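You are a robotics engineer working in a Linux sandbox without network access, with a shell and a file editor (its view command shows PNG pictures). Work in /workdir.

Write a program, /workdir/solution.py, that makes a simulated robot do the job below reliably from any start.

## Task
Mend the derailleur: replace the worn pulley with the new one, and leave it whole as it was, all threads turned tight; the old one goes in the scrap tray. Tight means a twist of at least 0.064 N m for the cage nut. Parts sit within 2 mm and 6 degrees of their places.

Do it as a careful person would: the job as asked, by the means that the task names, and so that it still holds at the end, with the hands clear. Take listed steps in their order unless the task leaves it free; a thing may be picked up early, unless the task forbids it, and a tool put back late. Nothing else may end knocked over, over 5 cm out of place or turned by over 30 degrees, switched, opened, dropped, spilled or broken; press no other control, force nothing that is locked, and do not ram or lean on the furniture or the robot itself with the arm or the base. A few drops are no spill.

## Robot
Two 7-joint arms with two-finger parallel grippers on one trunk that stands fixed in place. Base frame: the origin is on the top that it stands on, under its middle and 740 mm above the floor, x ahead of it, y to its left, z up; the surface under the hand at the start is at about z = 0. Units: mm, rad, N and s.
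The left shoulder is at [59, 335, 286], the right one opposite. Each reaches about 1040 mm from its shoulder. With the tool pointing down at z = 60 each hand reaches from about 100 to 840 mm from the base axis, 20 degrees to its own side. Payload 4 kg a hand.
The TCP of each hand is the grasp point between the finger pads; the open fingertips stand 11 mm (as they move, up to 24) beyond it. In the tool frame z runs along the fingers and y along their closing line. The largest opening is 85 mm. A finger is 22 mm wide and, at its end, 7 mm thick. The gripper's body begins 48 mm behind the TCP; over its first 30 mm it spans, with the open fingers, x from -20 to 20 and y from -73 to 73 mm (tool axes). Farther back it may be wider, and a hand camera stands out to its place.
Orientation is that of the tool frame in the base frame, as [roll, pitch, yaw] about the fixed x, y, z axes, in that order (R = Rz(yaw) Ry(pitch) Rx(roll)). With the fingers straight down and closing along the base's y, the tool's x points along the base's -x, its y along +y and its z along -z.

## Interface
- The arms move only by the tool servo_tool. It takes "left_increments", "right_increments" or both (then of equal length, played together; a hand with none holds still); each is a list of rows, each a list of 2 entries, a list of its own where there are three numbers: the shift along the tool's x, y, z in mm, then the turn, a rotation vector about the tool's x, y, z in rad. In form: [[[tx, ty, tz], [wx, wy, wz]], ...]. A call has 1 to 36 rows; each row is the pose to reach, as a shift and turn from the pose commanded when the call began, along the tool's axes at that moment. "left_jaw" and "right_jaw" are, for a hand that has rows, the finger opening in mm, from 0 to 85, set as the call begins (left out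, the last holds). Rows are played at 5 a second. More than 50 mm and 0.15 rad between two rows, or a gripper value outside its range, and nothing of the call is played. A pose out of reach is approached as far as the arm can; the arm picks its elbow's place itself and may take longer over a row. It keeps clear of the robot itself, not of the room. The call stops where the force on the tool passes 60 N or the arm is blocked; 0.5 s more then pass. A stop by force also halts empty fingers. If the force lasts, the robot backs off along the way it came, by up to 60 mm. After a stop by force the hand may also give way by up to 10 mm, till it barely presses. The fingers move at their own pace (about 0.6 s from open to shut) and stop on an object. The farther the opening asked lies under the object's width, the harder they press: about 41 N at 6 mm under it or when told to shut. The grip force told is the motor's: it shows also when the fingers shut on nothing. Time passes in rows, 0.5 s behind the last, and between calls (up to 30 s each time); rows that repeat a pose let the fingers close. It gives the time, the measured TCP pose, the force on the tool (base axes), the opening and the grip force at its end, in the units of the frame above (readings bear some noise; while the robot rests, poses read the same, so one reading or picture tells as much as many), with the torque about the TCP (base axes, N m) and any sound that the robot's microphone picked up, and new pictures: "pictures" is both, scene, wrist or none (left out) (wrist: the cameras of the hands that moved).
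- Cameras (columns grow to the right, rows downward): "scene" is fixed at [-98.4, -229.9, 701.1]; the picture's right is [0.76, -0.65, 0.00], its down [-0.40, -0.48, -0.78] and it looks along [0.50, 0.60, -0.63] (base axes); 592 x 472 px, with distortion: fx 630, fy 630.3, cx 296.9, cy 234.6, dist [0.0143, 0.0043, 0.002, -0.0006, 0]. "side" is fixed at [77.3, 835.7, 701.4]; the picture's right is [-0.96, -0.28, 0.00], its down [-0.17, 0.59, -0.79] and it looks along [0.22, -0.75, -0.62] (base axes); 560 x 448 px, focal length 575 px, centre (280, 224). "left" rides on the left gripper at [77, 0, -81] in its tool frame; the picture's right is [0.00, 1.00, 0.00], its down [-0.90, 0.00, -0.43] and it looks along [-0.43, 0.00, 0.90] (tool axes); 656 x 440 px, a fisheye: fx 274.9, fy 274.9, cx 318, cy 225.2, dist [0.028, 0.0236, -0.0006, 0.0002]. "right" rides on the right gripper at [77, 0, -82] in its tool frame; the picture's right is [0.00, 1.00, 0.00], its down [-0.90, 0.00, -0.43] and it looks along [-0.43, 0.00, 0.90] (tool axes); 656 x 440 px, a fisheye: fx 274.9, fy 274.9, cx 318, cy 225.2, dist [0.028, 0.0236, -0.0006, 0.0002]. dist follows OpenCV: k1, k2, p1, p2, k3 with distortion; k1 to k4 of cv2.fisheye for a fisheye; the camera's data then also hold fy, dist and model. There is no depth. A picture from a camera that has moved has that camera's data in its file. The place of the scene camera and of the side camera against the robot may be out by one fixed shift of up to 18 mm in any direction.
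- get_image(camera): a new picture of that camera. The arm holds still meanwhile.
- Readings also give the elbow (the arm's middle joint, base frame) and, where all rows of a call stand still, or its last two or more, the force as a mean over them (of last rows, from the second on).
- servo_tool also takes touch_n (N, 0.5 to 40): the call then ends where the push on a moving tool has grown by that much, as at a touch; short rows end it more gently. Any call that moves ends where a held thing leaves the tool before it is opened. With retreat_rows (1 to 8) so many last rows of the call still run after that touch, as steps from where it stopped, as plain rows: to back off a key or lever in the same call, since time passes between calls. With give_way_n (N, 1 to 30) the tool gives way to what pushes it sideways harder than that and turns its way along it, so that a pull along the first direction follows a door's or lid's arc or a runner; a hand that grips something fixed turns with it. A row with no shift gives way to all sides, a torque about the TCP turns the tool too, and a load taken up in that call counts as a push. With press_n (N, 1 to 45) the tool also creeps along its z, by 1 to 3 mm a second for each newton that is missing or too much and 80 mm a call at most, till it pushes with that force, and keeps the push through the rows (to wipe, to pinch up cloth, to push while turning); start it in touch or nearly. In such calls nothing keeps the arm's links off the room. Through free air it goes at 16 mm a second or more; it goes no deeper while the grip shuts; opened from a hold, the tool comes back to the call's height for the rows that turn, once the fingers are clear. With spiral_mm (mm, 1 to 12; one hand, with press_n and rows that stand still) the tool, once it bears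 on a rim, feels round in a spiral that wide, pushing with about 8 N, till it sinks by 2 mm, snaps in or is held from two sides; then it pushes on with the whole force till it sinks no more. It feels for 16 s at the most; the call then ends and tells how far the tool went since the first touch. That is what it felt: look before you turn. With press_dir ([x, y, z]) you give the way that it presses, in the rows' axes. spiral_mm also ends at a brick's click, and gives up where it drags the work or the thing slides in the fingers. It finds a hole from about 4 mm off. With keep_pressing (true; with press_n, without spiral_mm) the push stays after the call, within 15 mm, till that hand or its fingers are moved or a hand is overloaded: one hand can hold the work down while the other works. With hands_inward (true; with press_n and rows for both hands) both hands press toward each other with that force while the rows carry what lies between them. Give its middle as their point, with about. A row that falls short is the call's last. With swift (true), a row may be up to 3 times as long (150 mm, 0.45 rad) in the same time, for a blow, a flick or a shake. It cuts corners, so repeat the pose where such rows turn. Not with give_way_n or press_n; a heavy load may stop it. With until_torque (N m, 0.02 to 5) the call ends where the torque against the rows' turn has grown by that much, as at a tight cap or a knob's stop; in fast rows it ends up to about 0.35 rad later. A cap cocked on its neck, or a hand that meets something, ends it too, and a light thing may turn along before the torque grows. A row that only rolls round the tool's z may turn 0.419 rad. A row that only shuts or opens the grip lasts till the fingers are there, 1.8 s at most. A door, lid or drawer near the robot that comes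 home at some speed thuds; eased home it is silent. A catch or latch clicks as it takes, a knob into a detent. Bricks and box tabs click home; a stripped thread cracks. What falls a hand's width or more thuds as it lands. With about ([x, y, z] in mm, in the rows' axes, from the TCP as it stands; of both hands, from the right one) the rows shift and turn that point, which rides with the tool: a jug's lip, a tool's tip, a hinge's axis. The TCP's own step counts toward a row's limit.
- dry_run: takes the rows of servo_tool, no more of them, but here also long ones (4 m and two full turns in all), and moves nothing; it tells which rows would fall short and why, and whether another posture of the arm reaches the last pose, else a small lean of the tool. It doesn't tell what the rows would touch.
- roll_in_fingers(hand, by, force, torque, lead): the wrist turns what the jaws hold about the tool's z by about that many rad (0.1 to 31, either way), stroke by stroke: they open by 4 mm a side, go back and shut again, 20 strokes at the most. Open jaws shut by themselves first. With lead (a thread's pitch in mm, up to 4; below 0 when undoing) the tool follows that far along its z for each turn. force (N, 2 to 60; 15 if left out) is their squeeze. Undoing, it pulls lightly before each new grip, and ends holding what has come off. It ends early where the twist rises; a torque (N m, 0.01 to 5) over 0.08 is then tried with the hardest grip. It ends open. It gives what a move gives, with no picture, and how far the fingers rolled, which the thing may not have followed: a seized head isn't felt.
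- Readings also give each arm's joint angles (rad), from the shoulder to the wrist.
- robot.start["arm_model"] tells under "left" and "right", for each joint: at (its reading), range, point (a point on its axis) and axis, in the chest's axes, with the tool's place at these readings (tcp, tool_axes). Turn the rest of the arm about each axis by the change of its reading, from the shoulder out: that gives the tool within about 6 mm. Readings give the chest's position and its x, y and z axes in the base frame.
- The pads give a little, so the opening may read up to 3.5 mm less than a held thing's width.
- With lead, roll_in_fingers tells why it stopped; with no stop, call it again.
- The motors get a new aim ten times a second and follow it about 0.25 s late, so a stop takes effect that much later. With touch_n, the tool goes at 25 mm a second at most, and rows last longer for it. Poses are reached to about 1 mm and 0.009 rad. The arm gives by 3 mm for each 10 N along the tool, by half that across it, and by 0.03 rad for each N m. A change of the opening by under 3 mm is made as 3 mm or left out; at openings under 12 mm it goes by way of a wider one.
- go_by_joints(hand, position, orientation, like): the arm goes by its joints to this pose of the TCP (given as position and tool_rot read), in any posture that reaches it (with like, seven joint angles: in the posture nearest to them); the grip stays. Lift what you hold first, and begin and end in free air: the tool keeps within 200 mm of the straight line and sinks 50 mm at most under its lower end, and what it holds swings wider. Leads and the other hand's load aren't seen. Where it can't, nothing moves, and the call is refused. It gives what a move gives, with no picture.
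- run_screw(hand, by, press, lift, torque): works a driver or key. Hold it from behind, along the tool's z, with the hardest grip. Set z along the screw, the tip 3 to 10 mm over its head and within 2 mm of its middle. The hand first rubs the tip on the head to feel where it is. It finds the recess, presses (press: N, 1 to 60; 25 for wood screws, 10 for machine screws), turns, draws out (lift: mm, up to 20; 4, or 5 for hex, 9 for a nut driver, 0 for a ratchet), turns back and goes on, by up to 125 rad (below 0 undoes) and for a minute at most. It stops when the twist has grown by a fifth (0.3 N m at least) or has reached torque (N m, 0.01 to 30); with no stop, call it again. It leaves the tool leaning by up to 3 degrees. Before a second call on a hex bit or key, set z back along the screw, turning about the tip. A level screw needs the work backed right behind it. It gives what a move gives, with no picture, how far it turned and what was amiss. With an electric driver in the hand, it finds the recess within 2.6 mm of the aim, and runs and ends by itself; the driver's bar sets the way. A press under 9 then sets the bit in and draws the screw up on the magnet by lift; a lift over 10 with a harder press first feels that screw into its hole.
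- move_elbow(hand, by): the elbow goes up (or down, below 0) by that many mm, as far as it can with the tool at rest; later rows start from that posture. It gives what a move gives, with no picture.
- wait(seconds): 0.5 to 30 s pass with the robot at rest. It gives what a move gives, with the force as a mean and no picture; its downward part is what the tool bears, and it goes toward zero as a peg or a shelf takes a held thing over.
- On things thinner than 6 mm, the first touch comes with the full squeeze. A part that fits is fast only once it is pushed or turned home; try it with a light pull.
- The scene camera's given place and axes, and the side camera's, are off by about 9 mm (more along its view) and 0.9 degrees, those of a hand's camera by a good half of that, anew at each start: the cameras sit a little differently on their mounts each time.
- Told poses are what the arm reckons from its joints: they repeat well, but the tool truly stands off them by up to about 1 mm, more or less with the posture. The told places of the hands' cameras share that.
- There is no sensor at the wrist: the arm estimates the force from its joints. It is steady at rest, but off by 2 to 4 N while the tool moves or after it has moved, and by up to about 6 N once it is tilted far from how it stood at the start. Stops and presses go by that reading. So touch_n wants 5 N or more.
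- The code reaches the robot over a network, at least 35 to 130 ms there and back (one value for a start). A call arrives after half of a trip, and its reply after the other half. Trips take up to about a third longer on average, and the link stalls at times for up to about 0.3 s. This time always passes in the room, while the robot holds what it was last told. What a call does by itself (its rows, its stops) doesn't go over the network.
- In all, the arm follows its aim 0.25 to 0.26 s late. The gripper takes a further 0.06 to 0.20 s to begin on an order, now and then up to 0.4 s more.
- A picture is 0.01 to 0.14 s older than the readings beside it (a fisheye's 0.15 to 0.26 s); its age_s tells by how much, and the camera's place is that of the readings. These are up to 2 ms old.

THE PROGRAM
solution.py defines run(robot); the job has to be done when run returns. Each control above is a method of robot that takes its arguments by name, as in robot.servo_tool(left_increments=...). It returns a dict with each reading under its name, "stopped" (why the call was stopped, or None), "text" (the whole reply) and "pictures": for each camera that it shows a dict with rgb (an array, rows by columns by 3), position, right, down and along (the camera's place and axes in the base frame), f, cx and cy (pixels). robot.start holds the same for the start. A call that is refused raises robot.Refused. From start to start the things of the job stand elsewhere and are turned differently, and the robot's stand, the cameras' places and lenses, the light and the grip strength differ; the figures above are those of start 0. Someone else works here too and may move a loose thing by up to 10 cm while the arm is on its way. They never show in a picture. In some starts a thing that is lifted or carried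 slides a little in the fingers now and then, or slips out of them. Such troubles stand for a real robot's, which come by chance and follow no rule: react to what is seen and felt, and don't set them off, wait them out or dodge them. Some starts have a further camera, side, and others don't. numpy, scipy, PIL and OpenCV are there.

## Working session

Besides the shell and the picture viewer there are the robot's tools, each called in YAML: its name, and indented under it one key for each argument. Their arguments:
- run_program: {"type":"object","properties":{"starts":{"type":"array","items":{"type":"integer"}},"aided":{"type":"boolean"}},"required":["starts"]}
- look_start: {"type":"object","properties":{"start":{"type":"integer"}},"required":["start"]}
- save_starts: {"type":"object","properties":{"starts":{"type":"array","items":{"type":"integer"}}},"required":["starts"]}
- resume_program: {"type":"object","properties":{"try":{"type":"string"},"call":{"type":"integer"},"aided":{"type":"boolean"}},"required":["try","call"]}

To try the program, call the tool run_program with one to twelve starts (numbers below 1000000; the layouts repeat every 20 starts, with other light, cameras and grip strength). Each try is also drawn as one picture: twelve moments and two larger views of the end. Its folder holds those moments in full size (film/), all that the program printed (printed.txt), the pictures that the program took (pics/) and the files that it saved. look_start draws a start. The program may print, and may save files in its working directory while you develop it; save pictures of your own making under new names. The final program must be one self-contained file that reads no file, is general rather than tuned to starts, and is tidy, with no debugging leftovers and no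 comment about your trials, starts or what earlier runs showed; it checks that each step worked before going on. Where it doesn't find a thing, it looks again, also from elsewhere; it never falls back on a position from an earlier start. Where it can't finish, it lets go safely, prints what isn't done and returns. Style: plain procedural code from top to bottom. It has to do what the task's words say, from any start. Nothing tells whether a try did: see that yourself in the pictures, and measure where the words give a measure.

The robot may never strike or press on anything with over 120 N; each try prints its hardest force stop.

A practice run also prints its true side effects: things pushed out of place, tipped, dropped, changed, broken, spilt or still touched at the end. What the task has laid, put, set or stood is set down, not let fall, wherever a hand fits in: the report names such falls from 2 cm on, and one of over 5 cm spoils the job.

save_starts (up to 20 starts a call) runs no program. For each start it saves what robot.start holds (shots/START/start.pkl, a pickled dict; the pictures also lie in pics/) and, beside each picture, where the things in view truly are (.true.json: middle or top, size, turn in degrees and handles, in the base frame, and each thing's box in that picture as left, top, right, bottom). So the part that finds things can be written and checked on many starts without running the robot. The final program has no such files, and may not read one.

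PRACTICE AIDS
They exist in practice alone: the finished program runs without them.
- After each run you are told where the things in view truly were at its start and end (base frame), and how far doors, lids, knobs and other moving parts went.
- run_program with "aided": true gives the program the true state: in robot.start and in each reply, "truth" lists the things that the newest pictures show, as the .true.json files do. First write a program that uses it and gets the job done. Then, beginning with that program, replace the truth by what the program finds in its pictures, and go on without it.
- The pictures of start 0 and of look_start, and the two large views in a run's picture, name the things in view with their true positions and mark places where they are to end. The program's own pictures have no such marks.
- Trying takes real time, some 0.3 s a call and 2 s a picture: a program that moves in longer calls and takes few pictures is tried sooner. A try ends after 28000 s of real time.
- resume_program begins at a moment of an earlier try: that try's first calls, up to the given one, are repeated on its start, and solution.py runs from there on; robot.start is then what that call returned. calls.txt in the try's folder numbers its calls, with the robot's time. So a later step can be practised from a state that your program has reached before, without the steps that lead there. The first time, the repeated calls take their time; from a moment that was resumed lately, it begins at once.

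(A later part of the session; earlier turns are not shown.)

```bash
cd /workdir; sed -n 420,830p dev/main.py
```

```text
def find_stand(job):
    """Find the yellow stand from high up; it has to show at the same place from two viewpoints."""
    table = np.array([400.0, 200.0, job.level + STAND_LEVEL])
    view = view_of(job.robot.start["pictures"]["left"], job.mount)
    yaw = -np.pi / 2
    for spot in ((340, 300), (340, 0), (340, 550), (500, 150), (500, 450), None):
        for first in rectangles(view, yellowness, 0.1, table, 520, STAND_HALF, 4):
            closer = look_at(job, first.place, yaw, SEARCH_HEIGHT)
            for second in rectangles(closer, yellowness, 0.1, first.place, 120, STAND_HALF, 4) if closer else []:
                if np.linalg.norm(second.place - first.place) < 25 and abs(np.sin(second.turn - first.turn)) < 0.08:
                    second.turn = nearest(second.turn, np.pi, easy_yaw(job, second.place) + 0.55 * np.pi)
                    job.stand = second
                    return
        if spot:
            fly(job, at(spot, SEARCH_HEIGHT), yaw)
            view = look(job)
    raise Failed("the derailleur's stand was not found")


def sight_nuts(job, view):
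    """The tops of both nuts in a picture, or None. The camera may stand higher or lower than told."""
    stand = match(view, rectangle(STAND_HALF, 4), job.stand.place, 20, job.stand.turn + np.arange(-0.08, 0.09, 0.02), 1.5)
    tops = np.array([at(stand.place[:2] + turned([x, 0], stand.turn), job.level + STUD_LEVEL)
                     for x in (-STUD_OFFSET, STUD_OFFSET)])
    best, least = None, 0.4
    for up in (0, -7, 7, -14, 14):
        fits = [best_fit(view, job.parts.nuts[0], top, 15, [up]) for top in tops]
        spacing = np.linalg.norm(fits[0].place - fits[1].place) / (2 * STUD_OFFSET)
        if min(fit.score for fit in fits) > least and abs(spacing - 1) < 0.05:
            best, least = np.array([fit.place for fit in fits]), min(fit.score for fit in fits)
        if least > 0.65:
            break
    return best


def solve_mount(job, sightings):
    """Find how the camera sits on the hand, so that all its pictures agree. Gives where the nuts stand."""
    def misfit(values):
        tops = np.c_[values[6:].reshape(2, 2), np.full(2, job.level + STUD_LEVEL)]
        errors = [(project(view_of(view.picture, values[:6]), tops) - project(view, seen)).ravel()
                  for view, seen in sightings]
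        return np.concatenate(errors + [values[:3] / 15, values[3:6] / 0.03])

    solved = least_squares(misfit, np.r_[np.zeros(6), sightings[-1][1][:, :2].ravel()], loss="soft_l1", f_scale=0.5,
                           x_scale=[1, 1, 1, 0.005, 0.005, 0.005, 1, 1, 1, 1])
    dbg("calibrated", job.level, solved.x.round(4), solved.fun.round(1)) #DBG
    if np.median(np.abs(solved.fun)) > 1.0:
        raise Failed("the camera's pictures of the nuts do not agree")
    job.mount = solved.x[:6]
    return solved.x[6:].reshape(2, 2)


def calibrate(job):
    """Learn the height of the plate, how the camera sits on the hand and where the studs are."""
    middle, yaw = at(job.stand.place, job.level + STUD_LEVEL), job.stand.turn
    round_about = np.sign(easy_yaw(job, middle) - yaw) * np.pi / 2
    sightings = []
    for aside, higher, quarter in ((40, 40, 0), (0, 0, 2), (0, 0, 1), (-40, 0, 0), (0, 0, 0),
                                   (25, 15, 2), (-25, 15, 1), (20, 15, 0), (-25, 15, 2)):
        view = look_at(job, middle + at(turned([0, aside], yaw), 0), yaw + quarter * round_about,
                       job.level + TRAVEL_LEVEL + higher, jaw=85)
        tops = view and sight_nuts(job, view)
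        if tops is not None:
            sightings.append((view, tops))
        if len(sightings) == 5:
            break
    if len(sightings) < 4:
        raise Failed("the cage nuts were not seen")

    fly(job, at(solve_mount(job, sightings).mean(0), 0), yaw, jaw=0)
    higher = land(job, job.level + tip_length(0))
    if abs(higher) > 6:
        raise Failed("the cage plate was not felt between the nuts")
    job.level += higher
    nuts = solve_mount(job, sightings)

    view = sight_stand(job, jaw=85)
    studs = turned(nuts - job.stand.place[:2], -job.stand.turn)
    reds = [hub_redness(view, stud_place(job, stud, job.parts.worn.seat + job.parts.worn.thick)) for stud in studs]
    dbg("studs", studs, reds) #DBG
    if abs(reds[0] - reds[1]) < 0.06:
        raise Failed("the worn pulley could not be told from the good one")
    parts, studs = job.parts, studs[np.argsort(reds)]
    parts.worn.stud = parts.new.stud = parts.shield.stud = parts.nuts[0].stud = studs[0]
    parts.nuts[1].stud, parts.plate.stud = studs[1], studs.mean(0)


def hub_redness(view, top):
    """How red a pulley is in the band that shows round its shield."""
    steps = np.arange(-18, 18.1, 0.5)
    radius = np.hypot(*np.meshgrid(steps, steps))
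    return np.median(redness(top_view(view, top, 18, 0.5))[(radius > 13.5) & (radius < 17.5)])


def sight_stand(job, jaw=None):
    """Measure the loose stand anew, always from the same side. Gives the picture."""
    outline = rectangle(STAND_HALF, 4)
    for _ in range(4):
        before = job.stand
        view = look_at(job, at(before.place, job.level - 12), before.turn, jaw=jaw)
        if view is None:
            break
        rough = match(view, outline, at(before.place, job.level + STAND_LEVEL), 12,
                      before.turn + np.arange(-0.1, 0.11, 0.02), 1.0)
        fine = match(view, outline, rough.place, 2, [rough.turn], 0.5, yellow_tone)
        if fine.score < 0.45:
            find_stand(job)
            job.stand.turn = nearest(job.stand.turn, np.pi, before.turn)
            continue
        job.stand = fine
        if np.linalg.norm(fine.place[:2] - before.place[:2]) < 4:
            return view
    raise Failed("the stand could not be measured")


def whereabouts(job, part):
    """The place and the turn of a part, loose or on its stud."""
    return (stud_place(job, part.stud, part.seat), job.stand.turn) if part.place is None else (part.place, part.turn)


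def body(job, part):
    """Points that fill a part where it is now."""
    place, turn = whereabouts(job, part)
    return place + np.c_[turned(part.points[:, :2], turn), part.points[:, 2] + part.thick / 2]


def look_round(job, level=SURVEY_LEVEL):
    """Pictures of the board from all round the stand."""
    views = [look_at(job, stud_place(job, spot, BOARD_LEVEL), job.stand.turn, job.level + level, None if job.held else 85)
             for spot in ((130, 0), (0, -110), (-160, 0), (0, 75), (-40, 0))]
    return [view for view in views if view]


def keep_survey(job, views):
    """Keep pictures of the board, with the parts' places and a map, to tell later what has changed."""
    map_board(job, views)
    find_tray(job, views)
    job.surveys.append(SimpleNamespace(views=views, bare=job.board.bare.copy(),
                                       bodies=[body(job, part) for part in job.parts.all]))


def cells_of(job, points):
    """Where points lie in the maps of the board, which have mm cells along the base's axes."""
    cells = np.clip(np.round(points[..., :2] - job.board.middle[:2]).astype(int) + MAP_HALF, 0, 2 * MAP_HALF)
    return cells[..., 0], cells[..., 1]


def bare_in(view, middle):
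    """The cells in which a picture shows the plain board that surrounds the stand."""
    image = np.log(top_view(view, middle, MAP_HALF, 1.0) + 8)
    grey = image.mean(2)
    gx, gy = (ndimage.gaussian_filter(grey, 1.3, order=order) for order in ((1, 0), (0, 1)))
    xx, xy, yy = (ndimage.gaussian_filter(v, 2.0) for v in (gx * gx, gx * gy, gy * gy))
    cornered = np.sqrt(np.maximum((xx + yy) / 2 - np.hypot((xx - yy) / 2, xy), 0))
    tint = ndimage.gaussian_filter(image - grey[..., None], (1.5, 1.5, 0))
    radius = np.hypot(*(np.indices(grey.shape) - MAP_HALF))
    near = (radius > 90) & (radius < 125) & (image.max(2) > np.log(30))
    off_colour = np.linalg.norm(tint - np.median(tint[near], 0), axis=2)
    bare = (cornered < 3.5 * np.median(cornered[near])) & (np.hypot(gx, gy) < 0.07) & (off_colour < 0.1)
    labels = ndimage.label(ndimage.binary_opening(bare, iterations=3))[0]
    return (labels > 0) & (labels == np.bincount(labels[near & (labels > 0)], minlength=1).argmax())


def board_edge(views, middle, turn):
    """How far the board reaches from the stand one way: to the first long straight edge that two pictures show."""
    strengths = []
    for view in views:
        image = np.log(top_view(view, middle, MAP_HALF, 1.0, turn)[MAP_HALF + 75:, MAP_HALF - 120:MAP_HALF + 120] + 8)
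        low, high = np.percentile(ndimage.gaussian_filter(image, (1.5, 1.5, 0), order=(1, 0, 0)), [35, 65], axis=1)
        strengths.append(np.linalg.norm(np.clip(0, low, high), axis=1))
    return 77 + np.argmax(np.r_[np.sort(strengths, 0)[-2], 1] > 0.025)


def map_board(job, views):
    """Note the board's outline, and the cells in which it is bare."""
    middle, turn = at(job.stand.place, job.level + BOARD_LEVEL), job.stand.turn
    ahead, back = np.array([board_edge(views, middle, turn + k * np.pi / 2) for k in range(4)]).reshape(2, 2)
    outline = middle + at(turned((ahead - back) / 2, turn), 0), turn, (ahead + back) / 2
    cells = np.moveaxis(np.indices((2 * MAP_HALF + 1,) * 2), 0, -1) - MAP_HALF + middle[:2]
    bare = (np.sum([bare_in(view, middle) for view in views], 0) >= 2) & (beside(cells, *outline) < 0)
    job.board = SimpleNamespace(middle=middle, outline=outline, cells=cells, bare=bare)
    dbg_image("board", top_view(views[-1], middle, MAP_HALF, 1.0) * (0.4 + 0.6 * bare)[..., None]) #DBG
    dbg("board", ahead, back) #DBG


def find_tray(job, views):
    """Note where the tray stands. Tells whether one of the pictures shows it."""
    rim = at(job.stand.place, job.level + BOARD_LEVEL + TRAY_RIM)
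    for view in views:
        trays = rectangles(view, blueness, 0.12, rim, 340, TRAY_HALF, 12)
        if trays and trays[0].score > 0.75:
            job.tray = trays[0]
            return True
    return False


def find_new_pulley(job, views):
    """Note where the loose red pulley lies. Tells whether one of the pictures shows it."""
    pulley = job.parts.new
    top = at(job.stand.place, job.level + BOARD_LEVEL + pulley.thick)
    for view in views:
        good_one = sight_line(view, stud_place(job, job.parts.nuts[1].stud, pulley.seat), top[2])
        for guess in patches(view, redness, 0.15, top, MAP_HALF, 1200):
            fit = np.linalg.norm(guess - good_one) > 45 and best_fit(view, pulley, guess, 10, (0, PEG_SHOULDER))
            if fit and fit.score > pulley.least:
                pulley.place, pulley.turn = fit.place - [0, 0, pulley.thick], fit.turn
                return True
    return False


def ground(job, points):
    """The height of the table, the board or the stand under these points."""
    on_stand = beside(points, job.stand.place, job.stand.turn, STAND_HALF) < 0
    on_board = beside(points, *job.board.outline) < 0
    return job.level + np.where(on_stand, STAND_LEVEL, np.where(on_board, BOARD_LEVEL, -PLATE_OVER_TABLE))


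def change_map(job, view, earlier, ignored):
    """Votes for the cells in which two pictures differ, and against the others. Some bodies have no say."""
    middle = job.board.middle
    now, then = (np.log(ndimage.gaussian_filter(top_view(v, middle, MAP_HALF, 1.0), (0.7, 0.7, 0)) + 15)
                 for v in (view, earlier))
    dark = np.maximum(now, then).max(2) < np.log(45)
    now -= (cv2.medianBlur(np.clip(128 + 100 * (now - then), 0, 255).astype(np.uint8), 71) - 128.0) / 100
    window = np.ones((3, 3), np.uint8)
    change = np.maximum(now - cv2.dilate(then, window), cv2.erode(then, window) - now).max(2)
    votes = np.where(dark, 0, np.clip((change - 0.12) / 0.1, -0.7, 1)).astype(np.float32)
    for points in ignored:
        hull = cv2.convexHull(np.stack(cells_of(job, sight_line(view, points, middle[2]))[::-1], 1).astype(np.int32))
        cv2.drawContours(votes, [hull], 0, 0, -1)
        cv2.drawContours(votes, [hull], 0, 0, 11)
    votes[[0, -1]] = votes[:, [0, -1]] = -1
    return votes


def fit_pose(job, part, views, maps):
    """The pose in which a part gathers the most votes in all the pictures, by a random search that narrows."""
    def score(centres, turns):
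        axes = turns.as_matrix()
        points = centres[:, None] + part.points @ axes.transpose(0, 2, 1)
        total = 0
        for view, votes in zip(views, maps):
            sight = view.eye - centres
            facing = np.abs((sight * axes[..., 2]).sum(1)) / np.linalg.norm(sight, axis=1)
            shown = facing + np.sqrt(1 - facing ** 2) * part.thick / part.width
            total = total + shown * votes[cells_of(job, sight_line(view, points, job.board.middle[2]))].mean(1)
        buried = np.maximum(ground(job, points) - points[..., 2], 0).mean(1)
        afar = np.maximum(beside(centres, *job.board.outline) - 30, 0)
        return total / len(views) - 0.5 * buried - 0.005 * afar - 0.05 * (1 - np.abs(axes[:, 2, 2]))

    random, seeds = np.random.default_rng(), [np.zeros((0, 3))]
    for view, votes in zip(views, maps):
        cells = np.argwhere(cv2.blur(votes, (5, 5)) > 0.3) - MAP_HALF
        if len(cells):
            points = job.board.middle + np.c_[random.choice(cells, 2500), np.zeros(2500)]
            seeds.append(sight_line(view, points, job.board.middle[2] + 100 * random.random((2500, 1)) ** 2))
    centres = np.vstack(seeds)
    if not len(centres):
        return None
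    turns = (Rotation.from_rotvec(random.normal(0, 0.25, centres.shape))
             * Rotation.from_euler("z", random.uniform(0, np.pi, (len(centres), 1))))
    for spread in np.geomspace(1, 0.06, 20):
        best = np.repeat(np.argsort(-score(centres, turns))[:100], 10)
        moved = spread * (np.arange(1000) % 10 > 0)[:, None]
        centres = centres[best] + moved * random.normal(0, 1, (1000, 3)) * [part.half / 4, part.half / 4, 6]
        turns = Rotation.from_rotvec(moved * random.normal(0, 0.3, (1000, 3))) * turns[best]
    return SimpleNamespace(centre=centres[0], axes=turns[0].as_matrix(), score=score(centres[:1], turns[:1])[0])


def search_for(job, part, surveys):
    """Look over the board for a part, by what has changed since earlier surveys. Gives its pose, or None."""
    views = look_round(job)
    for earlier in surveys:
        ignored = []
        for other, old in zip(job.parts.all, earlier.bodies):
            new = body(job, other)
            ignored += [old] if other is part else [old, new] if np.abs(new - old).max() > 3 else []
        maps = [change_map(job, view, min(earlier.views, key=lambda old: np.linalg.norm(old.eye - view.eye)), ignored)
                for view in views]
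        pose = fit_pose(job, part, views, maps)
        dbg("searched", part.name, pose and (pose.centre.round(1), pose.axes[:, 2], pose.score)) #DBG
        if pose and pose.score > 0.1:
            return pose
    return None


def obstacles(job, part):
    """All that may be in the way of a hand that goes for a part, as upright boxes: top, turn and half size."""
    side, (x, y) = np.sign(job.parts.nuts[1].stud[0]), TRAY_HALF
    derailleur = [(stud_place(job, side * np.array(middle), level), job.stand.turn + turn, half)
                  for middle, level, turn, half in (
                      ((0, 0), STAND_LEVEL, 0, STAND_HALF), ((16, 22), -26, 0.36, (51, 13)), ((0, 0), -16, 0, (44, 12)),
                      ((STUD_OFFSET, 0), -4, 0, (22, 22)), ((STUD_OFFSET, 0), STUD_LEVEL, 0, (4, 4)),
                      ((-STUD_OFFSET, 0), STUD_LEVEL, 0, (4, 4)))]
    walls = [(job.tray.place + at(turned(middle, job.tray.turn), 0), job.tray.turn, half)
             for s in (1, -1) for middle, half in (((s * (x - 3), 0), (4, y)), ((0, s * (y - 3)), (x, 4)))]
    others = [(place + [0, 0, other.thick], turn, (other.half, other.width / 2))
              for other in job.parts.all if other is not part for place, turn in [whereabouts(job, other)]]
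    return derailleur + walls + others


def relief(job, part, place):
    """The map's heights for a hand that goes to a place: small patches are pegs, and beyond the board things may rise."""
    beyond, board = beside(job.board.cells, *job.board.outline), job.board.middle[2]
    foot = max(17, beside(place, *job.board.outline) + 7)
    heights = np.where(beyond < 0, board, job.level - PLATE_OVER_TABLE + 1.3 * np.maximum(beyond - foot, 0))
    labels = ndimage.label(~job.surveys[0].bare)[0]
    heights[ndimage.binary_erosion((np.bincount(labels.ravel()) < 1500)[labels], iterations=2)] = board + PEG_TOP
    for box in obstacles(job, part):
        heights = np.maximum(heights, box[0][2] * (beside(job.board.cells, *box) < 0))
    return heights.astype(np.float32)


def widened(heights, margin):
    return cv2.dilate(heights, cv2.getStructuringElement(cv2.MORPH_ELLIPSE, (2 * margin + 1,) * 2))


@lru_cache
def hand_points(width, jaw):
    """Points of the fingers as they shut from jaw to width, and of the knuckles, the gripper's body and the camera."""
    blocks = [(-11, 11, width / 2, jaw / 2 + 7 + up / 3, tip_length(width) - up) for up in range(0, 31, 5)]
    blocks += [(-13, 13, width / 2, jaw / 2 + 22, -8), (-20, 20, 0, 73, -48), (45, 100, 0, 24, -62)]
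    return np.array([[x, side * y, z] for back, front, inner, outer, z in blocks for side in (1, -1)
                     for x in np.linspace(back, front, int((front - back) / (2 if z > 0 else 5)) + 2)
                     for y in np.linspace(inner, outer, int((outer - inner) / 5) + 2)])


def rises(job, maps, p, R, width, jaw):
    """How much higher than this pose the hand has to stay, by each of some maps of heights."""
    points = p + hand_points(width, jaw) @ R.T
    cells = cells_of(job, points)
    return np.array([max((heights[cells] - points[:, 2]).max(), 0) for heights in maps])


def footprint(part, yaw, margin):
    """The cells that a part and the open fingers cover."""
    cells = turned(np.moveaxis(np.indices((121, 121)) - 60, 0, -1), -yaw)
    x, y = np.abs(cells[..., 0]) - margin, np.abs(cells[..., 1]) - margin
    lengthways = max(part.half - max(12, part.width / 2), 0)
    covered = np.hypot(np.maximum(x - lengthways, 0), np.maximum(y, 0)) < max(12, part.width / 2)
    return (covered | (x < 11) & (y < part.width / 2 + 12)).astype(np.uint8)


def covered_by(job, part, margin):
    """The cells of a part's spot."""
    marked = np.zeros(job.board.bare.shape, np.uint8)
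    marked[cells_of(job, part.spot[0])] = 1
    return cv2.dilate(marked, footprint(part, part.spot[1], margin)) > 0


def free_spot(job, part, lean):
    """Reserve a bare spot of the board near the stand, where the hand has room both leaning and upright."""
    bare, heights = job.board.bare.copy(), relief(job, part, job.board.middle)
    if part.spot:
        bare |= covered_by(job, part, 8) & job.surveys[0].bare
    for other in job.parts.all:
        if other is not part and other.spot:
            bare &= ~covered_by(job, other, 0)
    for margin, yaw in product((8, 5, 2), job.stand.turn + np.pi / 4 * np.array([0, -2, -1, -4, -3, 2, 1])):
        room = cv2.erode(bare.astype(np.uint8), footprint(part, yaw, margin), borderValue=0)
        offsets, maps = np.argwhere(room[::3, ::3]) * 3 - MAP_HALF, [widened(heights, margin + 3)]
        for offset in offsets[np.argsort(np.hypot(*offsets.T))]:
            place = job.board.middle + at(offset, 0)
            yaw = nearest(yaw, 2 * np.pi, easy_yaw(job, place))
            poses = [(grip_point(part, place + [0, 0, 11 * abs(angle)], down(yaw, angle)), down(yaw, angle))
                     for angle in {0.0, lean}]
            if (abs(yaw - easy_yaw(job, place)) < 2.6 and all(reachable(job, p, R) for p, R in poses)
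                    and not any(rises(job, maps, p, R, part.width, wide(part))[0] for p, R in poses)):
                part.spot = place, yaw
                return part.spot
    raise Failed("there is no free spot for the " + part.name)


# ---------------------------------------------------------------- handling the parts

def wide(part):
    """The opening with which the fingers go round a part; for the shield they must stay over the pulley's hub."""
    return part.width + (5.5 if part.name == "dust shield" else 9)


def grip_point(part, place, R):
    """The TCP with the fingertips just above a part's underside."""
    return place + [0, 0, part.gap] - R[:, 2] * tip_length(part.width)


def descend(job, z):
    """Go down to a height, the last of the way slowly. Tells whether the way was free."""
    return not (feel(job, z + 4, step=4) or feel(job, z)) and measured(job)[0][2] < z + 1.2


def land(job, z):
    """Go down to a touch that is expected at a height. Gives how far above that height it came."""
    feel(job, z + 4, step=4) or feel(job, z - 10)
    return measured(job)[0][2] - z


def grip(job, part, place, slack=0.0):
    """Shut the fingers on a part and note how it sits in them, give or take slack. Tells whether they hold it."""
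    set_jaw(job, 0)
    if abs(opening(job) - part.width) > (0.4 * part.width if slack else 2.5):
        set_jaw(job, max(wide(part), opening(job) + 6))
        return False
    p, R = measured(job)
    job.held = SimpleNamespace(part=part, offset=R.T @ (place - p) * [1, 0, 1], R=R, lean=yaw_and_lean(job)[1],
                               width=opening(job), slack=slack)
    dbg("gripped", part.name, (R.T @ (place - p)).round(2), opening(job)) #DBG
    return True


def sits_well(job, view):
    """Measure the held part between the fingers. Tells whether it still sits as it was gripped."""
```

```bash
cd /workdir; sed -n 830,1240p dev/main.py
```

```text
    """Measure the held part between the fingers. Tells whether it still sits as it was gripped."""
    held, (p, R) = job.held, measured(job)
    back = held.R @ R.T
    as_gripped = SimpleNamespace(picture=view.picture, eye=back @ (view.eye - p), axes=view.axes @ back.T)
    top = held.R @ held.offset + [0, 0, held.part.thick]
    yaw = np.arctan2(-held.R[0, 1], held.R[1, 1])
    seen = match(as_gripped, held.part.outline, top, 6, turns_of(held.part) if held.part is job.parts.new else [yaw],
                 held.part.grain)
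    shift = turned((seen.place - top)[:2], -yaw)
    dbg("in hand", held.part.name, shift.round(2), seen.score) #DBG
    if seen.score < 0.7 * held.part.least or np.abs(shift).max() > 2.2:
        return False
    held.offset[1] += shift[1]
    return True


def release(job):
    jaw, job.held = max(wide(job.held.part), job.held.width + 6), None
    set_jaw(job, jaw)
    feel(job, job.p[2] + 12, step=4, force=10)


def carry(job, place, yaw):
    """Bring the held part over a place. Gives the TCP's height with the part down on it."""
    p = place - down(yaw, job.held.lean) @ job.held.offset
    fly(job, p, yaw, job.held.lean)
    return p[2]


def park(job):
    """Set the held part down on the bare board."""
    part, slack = job.held.part, job.held.slack
    for _ in range(4):
        place, yaw = free_spot(job, part, job.held.lean)
        z = carry(job, place, yaw)
        move(job, at(job.p, z + 36 + slack), step=20)
        if -3.5 < land(job, z) < 7 + slack:
            p, R = measured(job)
            dbg("park", part.name, place, p[2] - z) #DBG
            part.place, part.turn = at(p + R @ job.held.offset, place[2]), yaw
            release(job)
            return True
        job.board.bare &= ~covered_by(job, part, -5)
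        part.spot = None
    raise Failed("the " + part.name + " could not be set down")


def yaws_for(job, place, turn, period):
    """The yaws within the wrist's range at which the fingers fit a part that is turned so."""
    easy, period = easy_yaw(job, place), period or np.pi / 12
    yaws = nearest(turn, period, easy) + period * np.arange(-12, 13)
    return yaws[np.abs(yaws - easy) < 2.6]


def choose_grip(job, part, grips):
    """The grip in reach whose pads get best at the part, also with some mm to spare, or None.

    Each grip is a place, a yaw, a lean, a shift along the tool's x, an opening and a cost of its own.
    """
    heights = relief(job, part, grips[0][0])
    maps, best, least = [widened(heights, margin) for margin in (1, 4, 8)], None, np.inf
    for place, yaw, lean, shift, jaw, cost in sorted(grips, key=lambda grip: grip[-1]):
        if cost >= least:
            break
        R = down(yaw, lean)
        p = grip_point(part, place, R) + shift * R[:, 0]
        if reachable(job, p, R):
            heads = part.thick / 2 - part.gap - rises(job, maps, p, R, part.width, jaw)
            on_pads = np.minimum(heads * np.cos(lean), 11 - np.abs(shift + heads * np.sin(lean)))
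            losses = np.maximum(min(part.thick / 2 - part.gap, 3) - on_pads, 0)
            cost += 15 * losses[0] + 5 * min(losses[1], 4) + 2 * min(losses[2], 4)
            if cost < least:
                best, least = SimpleNamespace(place=place, p=p, R=R, yaw=yaw, lean=lean, jaw=jaw), cost
    dbg("grip choice", best and (best.p, round(best.yaw, 2), best.lean, best.jaw), least) #DBG
    return best


def neat_grip(job, part):
    """How to take a part that lies flat. The tool leans only where the arm is short of room, and never for a nut."""
    leans = [0.0] if part in job.parts.nuts else np.arange(0, 0.61, 0.05)
    return choose_grip(job, part, [(part.place, yaw, lean, 0, wide(part), 100 * lean + abs(yaw - job.stand.turn))
                                   for lean, yaw in product(leans, yaws_for(job, part.place, part.turn, part.period))])


def pick_up(job, part):
    """Take a part that lies flat on the board or its peg, seen from two viewpoints. Tells whether the hand holds it."""
    top, way = part.place + [0, 0, part.thick], neat_grip(job, part)
    above = way and look_at(job, top, way.yaw, jaw=wide(part) + 20)
    if not above:
        return False
    lying = job.board.middle[2] + part.thick
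    first = best_fit(above, part, sight_line(above, top, lying), 12, (0, PEG_SHOULDER) if part is job.parts.new else (0,))
    if first.score < part.least or part in job.parts.nuts and nut_on_its_side(above, first.place).score > first.score:
        return False
    part.place, part.turn = first.place - [0, 0, part.thick], first.turn
    way = neat_grip(job, part)
    if not way:
        return False
    fly(job, way.p, way.yaw, way.lean)
    move(job, way.p + [0, 0, 42], step=20)
    close = look(job)
    second = match(close, part.outline, first.place, 6, [first.turn], part.grain)
    top, miss = crossing(above, first.place, close, second.place)
    dbg("crossing", part.name, first.place.round(2), top.round(2), miss, first.score, second.score) #DBG
    raised = top[2] > lying + 4.5
    if second.score < 0.8 * part.least or miss > 1.5 or raised and part is not job.parts.new:
        return False

    place = sight_line(above, first.place, top[2] if raised else lying) - [0, 0, part.thick]
    p = grip_point(part, place, way.R) - (0 if raised else 14 * way.lean) * way.R[:, 0]
    move(job, at(p, job.p[2]), jaw=wide(part))
    corner = tip_length(wide(part)) * np.cos(way.lean) + 11 * np.sin(way.lean)
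    felt = land(job, place[2] + corner)
    dbg("ground", felt) #DBG
    if felt > 3.5:
        return False
    if felt > -4.5:
        place[2] += felt
        p[2] = job.p[2] + (part.gap if part.gap > THIN_GAP else 0)
    move(job, at(job.p, p[2]), step=4)
    if not grip(job, part, place):
        return False
    feel(job, job.p[2] + 12, step=3, force=10)
    return True


def look_closer(job, part, pose):
    """Better the pose of a part that lies level, and tell a nut on its side from one that stands."""
    pose.turn, pose.exact, pose.tipped = np.arctan2(pose.axes[1, 0], pose.axes[0, 0]), False, False
    view = look_at(job, pose.centre, job.stand.turn, job.level + TRAVEL_LEVEL + 15)
    if view:
        fits = [best_fit(view, part, pose.centre + [0, 0, part.thick / 2], 6)]
        fits += [nut_on_its_side(view, pose.centre + [0, 0, 6])] if part in job.parts.nuts else []
        seen = max(fits, key=lambda fit: fit.score)
        if seen.score > 1.15 * part.least:
            pose.centre, pose.turn = at(seen.place, pose.centre[2]), seen.turn
            pose.exact, pose.tipped = True, seen is not fits[0]
    if part in job.parts.nuts:
        pose.axes = np.eye(3)


def rough_grips(job, part, pose, place, tried):
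    """The grips for a part that lies anyhow. A nut on its side is best taken across its corners, with a strong lean."""
    is_plate, grips = part is job.parts.plate, []
    spots = [place + along * pose.axes[:, 0] for along in ((0, -6, 6, -12, 12) if is_plate else (0,))]
    aligned = yaws_for(job, place, pose.turn, part.period if is_plate else np.pi)
    others = [] if is_plate else yaws_for(job, place, job.stand.turn, None)
    for spot, yaw in product(spots, [*aligned, *others]):
        righting = pose.tipped and yaw in aligned
        cost = (30 * abs(down(yaw)[:, 1] @ pose.axes[:, 2]) + np.linalg.norm(spot - place) / 2
                + (25 * (not righting) if pose.tipped else 4 * abs(np.sin(3 * (yaw - pose.turn))) * (part in job.parts.nuts))
                + 30 * sum(abs(np.sin(yaw - way.yaw)) < 0.2 and np.linalg.norm((spot - way.place)[:2]) < 5 for way in tried))
        grips += [(spot, yaw, lean, shift, part.width + spare,
                   cost + 40 * abs(abs(lean) - 0.5 * righting) + abs(shift) + (spare < 10) * (4 if pose.exact else 15))
                  for lean, shift, spare in product(np.arange(-4, 5) / 8, np.arange(-4, 5) * 2.0, (17, 8))]
    return grips


def fish_out(job, part, pose, tried):
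    """Grip a part that lies anyhow, in a way not tried before, and lay it flat on the board. Tells whether it did."""
    look_closer(job, part, pose)
    centre = pose.centre
    floor = max([ground(job, centre)] + [box[0][2] for box in obstacles(job, part)
                                         if beside(centre, *box) < 0 and box[0][2] < centre[2] + 3])
    place = at(centre, max(floor, centre[2] - part.thick / 2 - 2))
    way = choose_grip(job, part, rough_grips(job, part, pose, place, tried))
    if not way:
        return False
    deeper = (2, 7, -2)[len(tried) % 3]
    tried.append(way)
    fly(job, way.p, way.yaw, way.lean, way.jaw)
    tips = tip_length(part.width) * np.cos(way.lean) + 11 * abs(np.sin(way.lean))
    if feel(job, max(way.p[2] - deeper, floor + tips + THIN_GAP), step=4):
        move(job, job.p + [0, 0, tip_length(part.width) - tip_length(way.jaw)])
    if not grip(job, part, at(centre, job.p[2] - tips), slack=min(part.half, 35)):
        return False

    low = job.p
    if centre[2] < job.level - 35 and beside(centre, job.stand.place, job.stand.turn, (54, 22)) < part.half:
        outward = np.sign(turned(centre[:2] - job.stand.place[:2], -job.stand.turn)) * [0, 20]
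        move(job, low + at(turned(outward, job.stand.turn), 4), step=3, touch_n=10)
    if feel(job, job.level + TRAVEL_LEVEL, step=4, force=12):
        move(job, low, step=4, touch_n=10)
        release(job)
        return False
    if pose.tipped:
        job.held.lean = -way.lean
    return park(job)


def take_off(job, part):
    """Lift a part off its stud; a nut is unscrewed first. Tells whether the hand holds it."""
    if part in job.parts.nuts:
        return unscrew(job, part)
    sight_stand(job, jaw=wide(part))
    place, yaw = stud_place(job, part.stud, part.seat), job.stand.turn
    p = grip_point(part, place, down(yaw))
    fly(job, p, yaw)
    in_place = abs(land(job, p[2] - part.gap)) < 2.2 if part is job.parts.shield else descend(job, p[2])
    if not in_place or not grip(job, part, place):
        return False
    low = job.p
    if feel(job, low[2] + STUD_LEVEL - part.seat + 3, force=10):
        move(job, low, step=2)
        release(job)
        return False
    return True


def handle(job, part, put_down):
    """Take a part and put it down. One that slips out, or isn't where it was, is looked for and laid flat first."""
    keep_survey(job, look_round(job))
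    dbg_check(job, put_down.__name__, part) #DBG
    home, pose, tried = part.place, None, []
    for attempt in range(14):
        try:
            if pose:
                known = fish_out(job, part, pose, tried)
            else:
                known = take_off(job, part) if part.place is None else pick_up(job, part)
                if known and put_down(job):
                    return
        except Lost:
            print("The " + part.name + " slipped out of the fingers.")
            known = False
        dbg("attempt", attempt, part.name, "fish" if pose else "take", known, loud=True) #DBG
        if known:
            pose = None
        else:
            set_jaw(job, max(wide(part), opening(job)))
            pose = search_for(job, part, job.surveys[-1:] + job.surveys[:home is not None])
            part.place = None if attempt % 2 else home
    raise Failed("the " + part.name + " could not be put in its place")


def put_on(job):
    """Lower the held part down its stud. One that has slid in the fingers or won't go on is set aside again."""
    part = job.held.part
    is_nut = part in job.parts.nuts
    rest, leeway = (part.seat + THREAD_LENGTH, 1.8) if is_nut else (part.seat, 4.5)
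    for _ in range(2):
        if not sits_well(job, sight_stand(job)):
            break
        z = carry(job, stud_place(job, part.stud, rest), job.stand.turn)
        feel(job, z + STUD_LEVEL - rest + 3, step=4) or feel(job, z - 9)
        dbg("put on", part.name, measured(job)[0][2] - z) #DBG
        for _ in range(2):
            if measured(job)[0][2] > z + 1.8:
                servo(job, [[[0, 0, 0], [0, 0, 0]]] * 2, press_n=8, spiral_mm=3, press_dir=(-job.R[2]).tolist())
                dbg("spiral", part.name, measured(job)[0][2] - z) #DBG
        if abs(measured(job)[0][2] - z) < leeway:
            part.place = part.spot = None
            if is_nut:
                return screw_down(job, part)
            release(job)
            return True
        feel(job, z + STUD_LEVEL - rest + 3, step=2, force=10)
    park(job)
    return False


def spin(job, by, pitch=0.0, **options):
    """Roll the tool about its own axis; above 0 screws down, and the tool follows the thread."""
    count = int(np.ceil(abs(by) / 0.41889))
    return servo(job, [[[0, 0, pitch * angle / (2 * np.pi)], [0, 0, angle]]
                       for angle in by * np.arange(1, count + 1) / count], **options)


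def unscrew(job, nut):
    """Turn a nut off, stroke by stroke, until it can be lifted. Tells whether the hand holds it."""
    view = sight_stand(job, jaw=wide(nut))
    seen = best_fit(view, nut, stud_place(job, nut.stud, STUD_LEVEL), 2.5)
    if seen.score < 0.8 * nut.least:
        return False
    place = stud_place(job, nut.stud, nut.seat)
    yaw = nearest(seen.turn, nut.period, easy_yaw(job, place) - STROKE / 2)
    p = grip_point(nut, place, down(yaw))
    fly(job, p, yaw)
    if not descend(job, p[2]):
        return False
    needed = int(np.ceil(THREAD_TURN / STROKE))
    for stroke in range(1, needed + 5):
        set_jaw(job, 0)
        if abs(opening(job) - nut.width) > 2.5 or spin(job, -STROKE, THREAD_PITCH):
            return False
        if stroke >= needed:
            low = job.p
            if grip(job, nut, at(measured(job)[0], job.level + THREAD_LENGTH + 0.3)):
                if not feel(job, low[2] + 9, force=8):
                    return True
                job.held = None
                move(job, low, step=2)
        set_jaw(job, wide(nut))
        spin(job, STROKE)
    return False


def screw_down(job, nut):
    """Run the held nut down its thread, then tighten it by torque. Tells whether it is tight on its seat."""
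    job.held = None
    last_yaw, turn = easy_yaw(job, job.p) - STROKE / 2, 0.0
    while turn < THREAD_TURN - 1.5 * STROKE:
        set_jaw(job, 0)
        yaw = yaw_and_lean(job)[0]
        stopped = spin(job, yaw - last_yaw, THREAD_PITCH, until_torque=2 * TIGHT)
        turn += yaw - yaw_and_lean(job)[0]
        set_jaw(job, wide(nut))
        if stopped:
            break
        spin(job, -STROKE)
    for _ in range(10):
        note(job, job.robot.roll_in_fingers(hand="left", by=8, lead=THREAD_PITCH, torque=TIGHT, force=40))
        job.p, job.R = measured(job)
        turn += abs(job.reading["fingers rolled"])
        dbg("turned", turn) #DBG
        at_the_end = abs(job.reading["fingers rolled"]) < 0.2 or turn > THREAD_TURN + STROKE
        if at_the_end and "torque asked" in (job.reading["stopped"] or ""):
            break
    else:
        raise Failed("the " + nut.name + " did not come tight")
    feel(job, job.p[2] + 14, step=4, force=10)
    return turn > THREAD_TURN - STROKE


def scrap(job):
    """Set the held pulley down in the middle of the tray."""
    part = job.held.part
    for _ in range(4):
        view = look_at(job, job.tray.place, job.stand.turn, job.level + TRAVEL_LEVEL + 30)
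        tray = view and match(view, rectangle(TRAY_HALF, 12), job.tray.place, 12,
                              job.tray.turn + np.arange(-0.15, 0.16, 0.03), 1.0)
        if not tray or tray.score < 0.7:
            find_tray(job, look_round(job))
            continue
        job.tray = tray
        place = at(tray.place, job.level + BOARD_LEVEL + TRAY_FLOOR)
        way = choose_grip(job, part, [(place, yaw, job.held.lean, 0, wide(part), abs(yaw - job.stand.turn))
                                      for yaw in yaws_for(job, place, tray.turn, np.pi / 2)])
        if not way:
            break
        z = carry(job, place, way.yaw)
        move(job, at(job.p, z + 45), step=20)
        if -4 < land(job, z) < 7:
            dbg("scrap", measured(job)[0][2] - z) #DBG
            part.place, part.spot = place, None
            release(job)
            return True
    raise Failed("the worn pulley could not be laid in the tray")


# ---------------------------------------------------------------- the job

def find_the_work(job):
    """Find the derailleur, the tray and the new pulley, and keep a spot free for the largest part."""
    find_stand(job)
    rest_right_arm(job)
    calibrate(job)
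    for level in (SURVEY_LEVEL, SURVEY_LEVEL - 50, SURVEY_LEVEL + 60):
        views = look_round(job, level)
        if find_tray(job, views) and find_new_pulley(job, views):
            keep_survey(job, views)
            free_spot(job, job.parts.plate, 0.0)
            return
    raise Failed("the scrap tray or the new pulley was not found")


def inspect(job):
    """A last look: both nuts are on their studs, and the pulley that was changed is red."""
    view, pulley = sight_stand(job, jaw=85), job.parts.new
    for nut in job.parts.nuts:
        if best_fit(view, nut, stud_place(job, nut.stud, STUD_LEVEL), 2.5).score < 0.8 * nut.least:
            raise Failed("the " + nut.name + " is not seen on its stud")
    dbg("redness", hub_redness(view, stud_place(job, pulley.stud, pulley.seat + pulley.thick))) #DBG
    if hub_redness(view, stud_place(job, pulley.stud, pulley.seat + pulley.thick)) < 0.06:
        raise Failed("the new pulley is not seen on its stud")


def let_go(job):
    """Set down what is held, and take the hand up and away."""
    with suppress(Failed, Lost, job.robot.Refused):
        if job.held:
            park(job)
    with suppress(Lost):
        if job.held:
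            feel(job, job.level - PLATE_OVER_TABLE, step=4)
    job.held = None
    set_jaw(job, opening(job) + 9)
    move(job, at(job.p, max(job.p[2], job.level + SURVEY_LEVEL)), step=20)


def run(robot):
    parts = describe_parts()
    job = SimpleNamespace(robot=robot, reading=robot.start, parts=parts, mount=np.zeros(6), level=PLATE_OVER_TABLE,
                          shoulder=np.array([59.0, 335.0, 286.0]), stand=None, tray=None, board=None, surveys=[], held=None)
    job.p, job.R = measured(job)
    steps = ([("take off", part, park) for part in (*parts.nuts, parts.plate, parts.shield)]
             + [("scrap", parts.worn, scrap)]
             + [("fit", part, put_on) for part in (parts.new, parts.shield, parts.plate, *parts.nuts)])
    dbg_begin(job, steps) #DBG
    try:
        find_the_work(job)
        while steps:
            handle(job, *steps[0][1:])
            steps.pop(0)
        inspect(job)
        print("The derailleur is mended.")
    except Exception as reason:
        print("Not finished:", repr(reason))
        print("Not done:", ", ".join(verb + " the " + part.name for verb, part, _ in steps) or "the last check")
        dbg_failure(job) #DBG
    let_go(job)
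```

```bash
cd /workdir; cat dev/build.py dev/dbghead.py dev/exp_slip.py dev/lg.sh dev/off.py /tmp/ed.py; ls runs/019_start73 | head -30; ls runs/019_start73 | wc -l
```

```text
import sys,re
src=open('/workdir/dev/main.py').read()
if len(sys.argv)>1 and sys.argv[1]=='final':
    out=''.join(l for l in src.splitlines(True) if '#DBG' not in l)
else:
    out=src.replace('#DBGHEAD',open('/workdir/dev/dbghead.py').read())
    if len(sys.argv)>2: out+='\n'+open(sys.argv[2]).read()
open('/workdir/solution.py','w').write(out)
compile(out,'solution.py','exec'); print(len(out.splitlines()),'lines')
import pickle, time, sys, traceback, os
_D = SimpleNamespace(t0=time.time(), n=0, fits=[], quiet=False)
np.set_printoptions(precision=3, suppress=True, linewidth=200)
_log=open('log.txt','w',buffering=1); _print=print
def print(*a):
    _print(*a,file=_log)
    if not str(a[0]).startswith(('##','  ','PIC','Traceback')): _print(*a)
def dbg(*a,loud=False):
    print('>>' if loud else '##', *a)
def dbg_begin(job,steps): pass
def _where():
    names=[]; f=sys._getframe(2)
    while f and f.f_code.co_name not in ('run','find_the_work'):
        if f.f_code.co_name not in ('note','servo'): names.append(f.f_code.co_name)
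        f=f.f_back
    return '/'.join(names[::-1])
def dbg_reading(job):
    r=job.reading; p,R=measured(job); w=_where()
    extra=' | '.join(l for l in r['text'].split('\n') if not l.startswith(('right_','chest','left_','time_s','truth','stops so far')))
    if w.endswith('look') and not extra: return
    print('  %.1f rt%.0f %s p%s e%s F%s Tz%s w%s/%s %s'%(r['time_s'],time.time()-_D.t0,w,p,(p-job.p).round(1),r['left_force'],r['left_torque'][2],r['left_gripper_width'],r['left_grasp_force'],extra[:260]))
def dbg_picture(job,reply):
    _D.n+=1; _D.fits=[]
    pic=reply['pictures']['left']; _D.truth=reply.get('truth',[])
    T=[t for t in reply.get('truth',[]) if any(k in t['name'] for k in ('nut','plate','shield','pulley','stand','tray')) and 'end plate' not in t['name'] and 'block' not in t['name']]
    pickle.dump(dict(pic=pic,last={k:v for k,v in job.reading.items() if k not in('pictures','text')},truth=T,mount=job.mount,level=job.level,where=_where(),held=job.held and job.held.part.name,stand=job.stand,tray=job.tray,tag=getattr(_D,'tag',None)),open('v%03d.pkl'%_D.n,'wb'))
    print('PIC',_D.n,_where(),' '.join('%s%s/%s/%s'%(t['name'].replace(' ','_'),[int(v) if v==int(v) else v for v in t.get('centre',t.get('top'))],t['yaw'],t.get('tilt')) for t in T))
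def dbg_fit(image,pts,score,place,turn):
    if _D.quiet: return
    im=np.clip(image,0,255).astype(np.uint8)[:,:,::-1]; k=220/im.shape[0]
    im=cv2.resize(im,(220,220),interpolation=cv2.INTER_CUBIC).copy()
    for i,j in pts: cv2.circle(im,(int((j+.5)*k),int((i+.5)*k)),0,(0,255,0),-1)
    cv2.putText(im,'%d %.2f'%(_D.n,score),(2,14),0,0.5,(255,255,0),1)
    _D.fits.append(im); cv2.imwrite('f%03d_%d.png'%(_D.n,len(_D.fits)),im)
    print('   fit',_D.n,len(_D.fits),_where(),place.round(2),'%.3f'%turn,'score %.2f'%score)
def dbg_image(name,im):
    cv2.imwrite('%s%03d.png'%(name,_D.n),np.clip(im,0,255).astype(np.uint8)[:,:,::-1])
def dbg_failure(job):
    print(traceback.format_exc())
    try:
        look(job)
        if not job.held: set_jaw(job,min(85,opening(job)+9))
        if job.stand:
            look_at(job,stud_place(job,(0,0),BOARD_LEVEL),job.stand.turn,job.level+SURVEY_LEVEL)
    except Exception as e: print('dbg failure',repr(e))
def dbg_check(job,step,part):
    d={k:v for k,v in vars(job).items() if k!='robot'}
    d['reading']={k:v for k,v in job.reading.items() if k!='pictures'}
    d['surveys']=[]
    name='ck_%s_%s.pkl'%(step,part.name.replace(' ','_'))
    if not os.path.exists(name): pickle.dump(d,open(name,'wb'))
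    print('## CHECK',name,job.reading['time_s'])
_fly,_handle=fly,handle
_rng=np.random.default_rng()
PDROP=0.55
TN={'first cage nut':'cage nut','second cage nut':'cage nut','cage plate':'outer cage plate','dust shield':'dust shield','worn pulley':'worn pulley','new pulley':'pulley'}
def handle(job,part,put_down):
    _D.drop=_rng.random()<PDROP; _D.flies=0; _D.last=put_down is not park and _rng.random()<0.5; _D.story=[]
    try: _handle(job,part,put_down)
    finally:
        if _D.story: _print(part.name[:6],put_down.__name__[:4],' '.join(_D.story))
def fly(job,p,yaw,lean=0.0,jaw=None):
    if job.held and getattr(_D,'drop',False) and not job.held.slack:
        _D.flies+=1
        if _D.flies>_D.last:
            _D.drop=False; u=_rng.random()*0.9; yaw0,lean0=yaw_and_lean(job)
            _fly(job,job.p+u*(at(p,job.p[2])-job.p),yaw0+u*(yaw-yaw0),lean0+u*(lean-lean0))
            held,job.held=job.held,None
            move(job,at(p,job.p[2]),yaw,lean,jaw=held.width+6); job.held=held; _D.story.append('DROP'); set_jaw(job,0)
    _fly(job,p,yaw,lean,jaw)
_search=search_for
def search_for(job,part,surveys):
    pose=_search(job,part,surveys)
    T=[t for t in _D.truth if t['name']==TN[part.name] and 'centre' in t]
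    if pose is None: _D.story.append('none')
    else:
        t=min(T,key=lambda t:np.linalg.norm(pose.centre-t['centre'])) if T else None
        _D.story.append('(%d,%d,%d'%tuple(pose.centre-at(job.stand.place,0))+(' t%d e%d)'%(t['tilt'],np.linalg.norm(pose.centre-t['centre'])) if t else ')'))
    return pose
_dbg=dbg
def dbg(*a,loud=False):
    _dbg(*a)
    if loud: _D.story.append(a[3][0]+'+-'[not a[4]])
_p2=print
def print(*a):
    if 'slipped' in str(a[0]): _print(*a,file=_log); _D.story.append('L')
    else: _p2(*a)
#!/bin/bash
# lg.sh run [pattern] [width]
d=/workdir/runs/$1; [ -d $d ] || d=$(ls -d /workdir/runs/$1* | head -1)
f=$d/log.txt; [ -f $f ] || f=$d/printed.txt
sed -e 's/left joints allow a turn about the tool.s z of: \[[^]]*\]//' -e 's/^\(PIC [0-9]* [^ ]*\).*/\1/' $f | grep -E "${2:-.}" | cut -c1-${3:-230}
import sys,pickle,glob,numpy as np,cv2
src=open('/workdir/dev/main.py').read()
exec(''.join(l for l in src.splitlines(True) if '#DBG' not in l))
np.set_printoptions(precision=2,suppress=True,linewidth=200)
def load(run,n,mount=None):
    d=pickle.load(open(f'/workdir/runs/{run}/v{n:03d}.pkl','rb'))
    return view_of(d['pic'],d['mount'] if mount is None else mount),d
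def save(name,im): cv2.imwrite(name,np.clip(im,0,255).astype(np.uint8)[:,:,::-1])
def samples(runs=None):
    out=[]
    for d in sorted(glob.glob('/workdir/runs/017_start*')):
        run=d.split('/')[-1]; V={}; C={}
        for f in sorted(glob.glob(d+'/v*.pkl')):
            x=pickle.load(open(f,'rb')); t=x.get('tag')
            if t is None: continue
            v=view_of(x['pic'],x['mount'])
            if t[0]=='close': C.setdefault(t[1],[]).append((v,t[3]))
            else: V.setdefault(t[0],[]).append(v)
        for n in range(6):
            if n in V and n+1 in V:
                job=SimpleNamespace(**pickle.load(open(d+'/job%d.pkl'%n,'rb')))
                out.append(SimpleNamespace(run=run[9:],n=n,job=job,before=V[n],after=V[n+1],close=[c[0] for c in C.get(n,[])],truth=C[n][0][1] if n in C else None))
    return out
s=open('/workdir/dev/main.py').read()
def between(a,b,new):
    global s
    i=s.index(a); j=s.index(b,i) if b else len(s)
    s=s[:i]+new+s[j:]
def rep(a,b):
    global s
    assert s.count(a)==1,(a,s.count(a))
    s=s.replace(a,b)
def done(): open('/workdir/dev/main.py','w').write(s)
board013.png
board018.png
board024.png
calls.txt
ck_park_first_cage_nut.pkl
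ck_park_second_cage_nut.pkl
f000_1.png
f000_2.png
f000_3.png
f000_4.png
f001_1.png
f002_1.png
f002_2.png
f002_3.png
f002_4.png
f002_5.png
f002_6.png
f002_7.png
f003_1.png
f003_2.png
f003_3.png
f003_4.png
f003_5.png
f003_6.png
f003_7.png
f004_1.png
f004_2.png
f004_3.png
f004_4.png
f004_5.png
93
```

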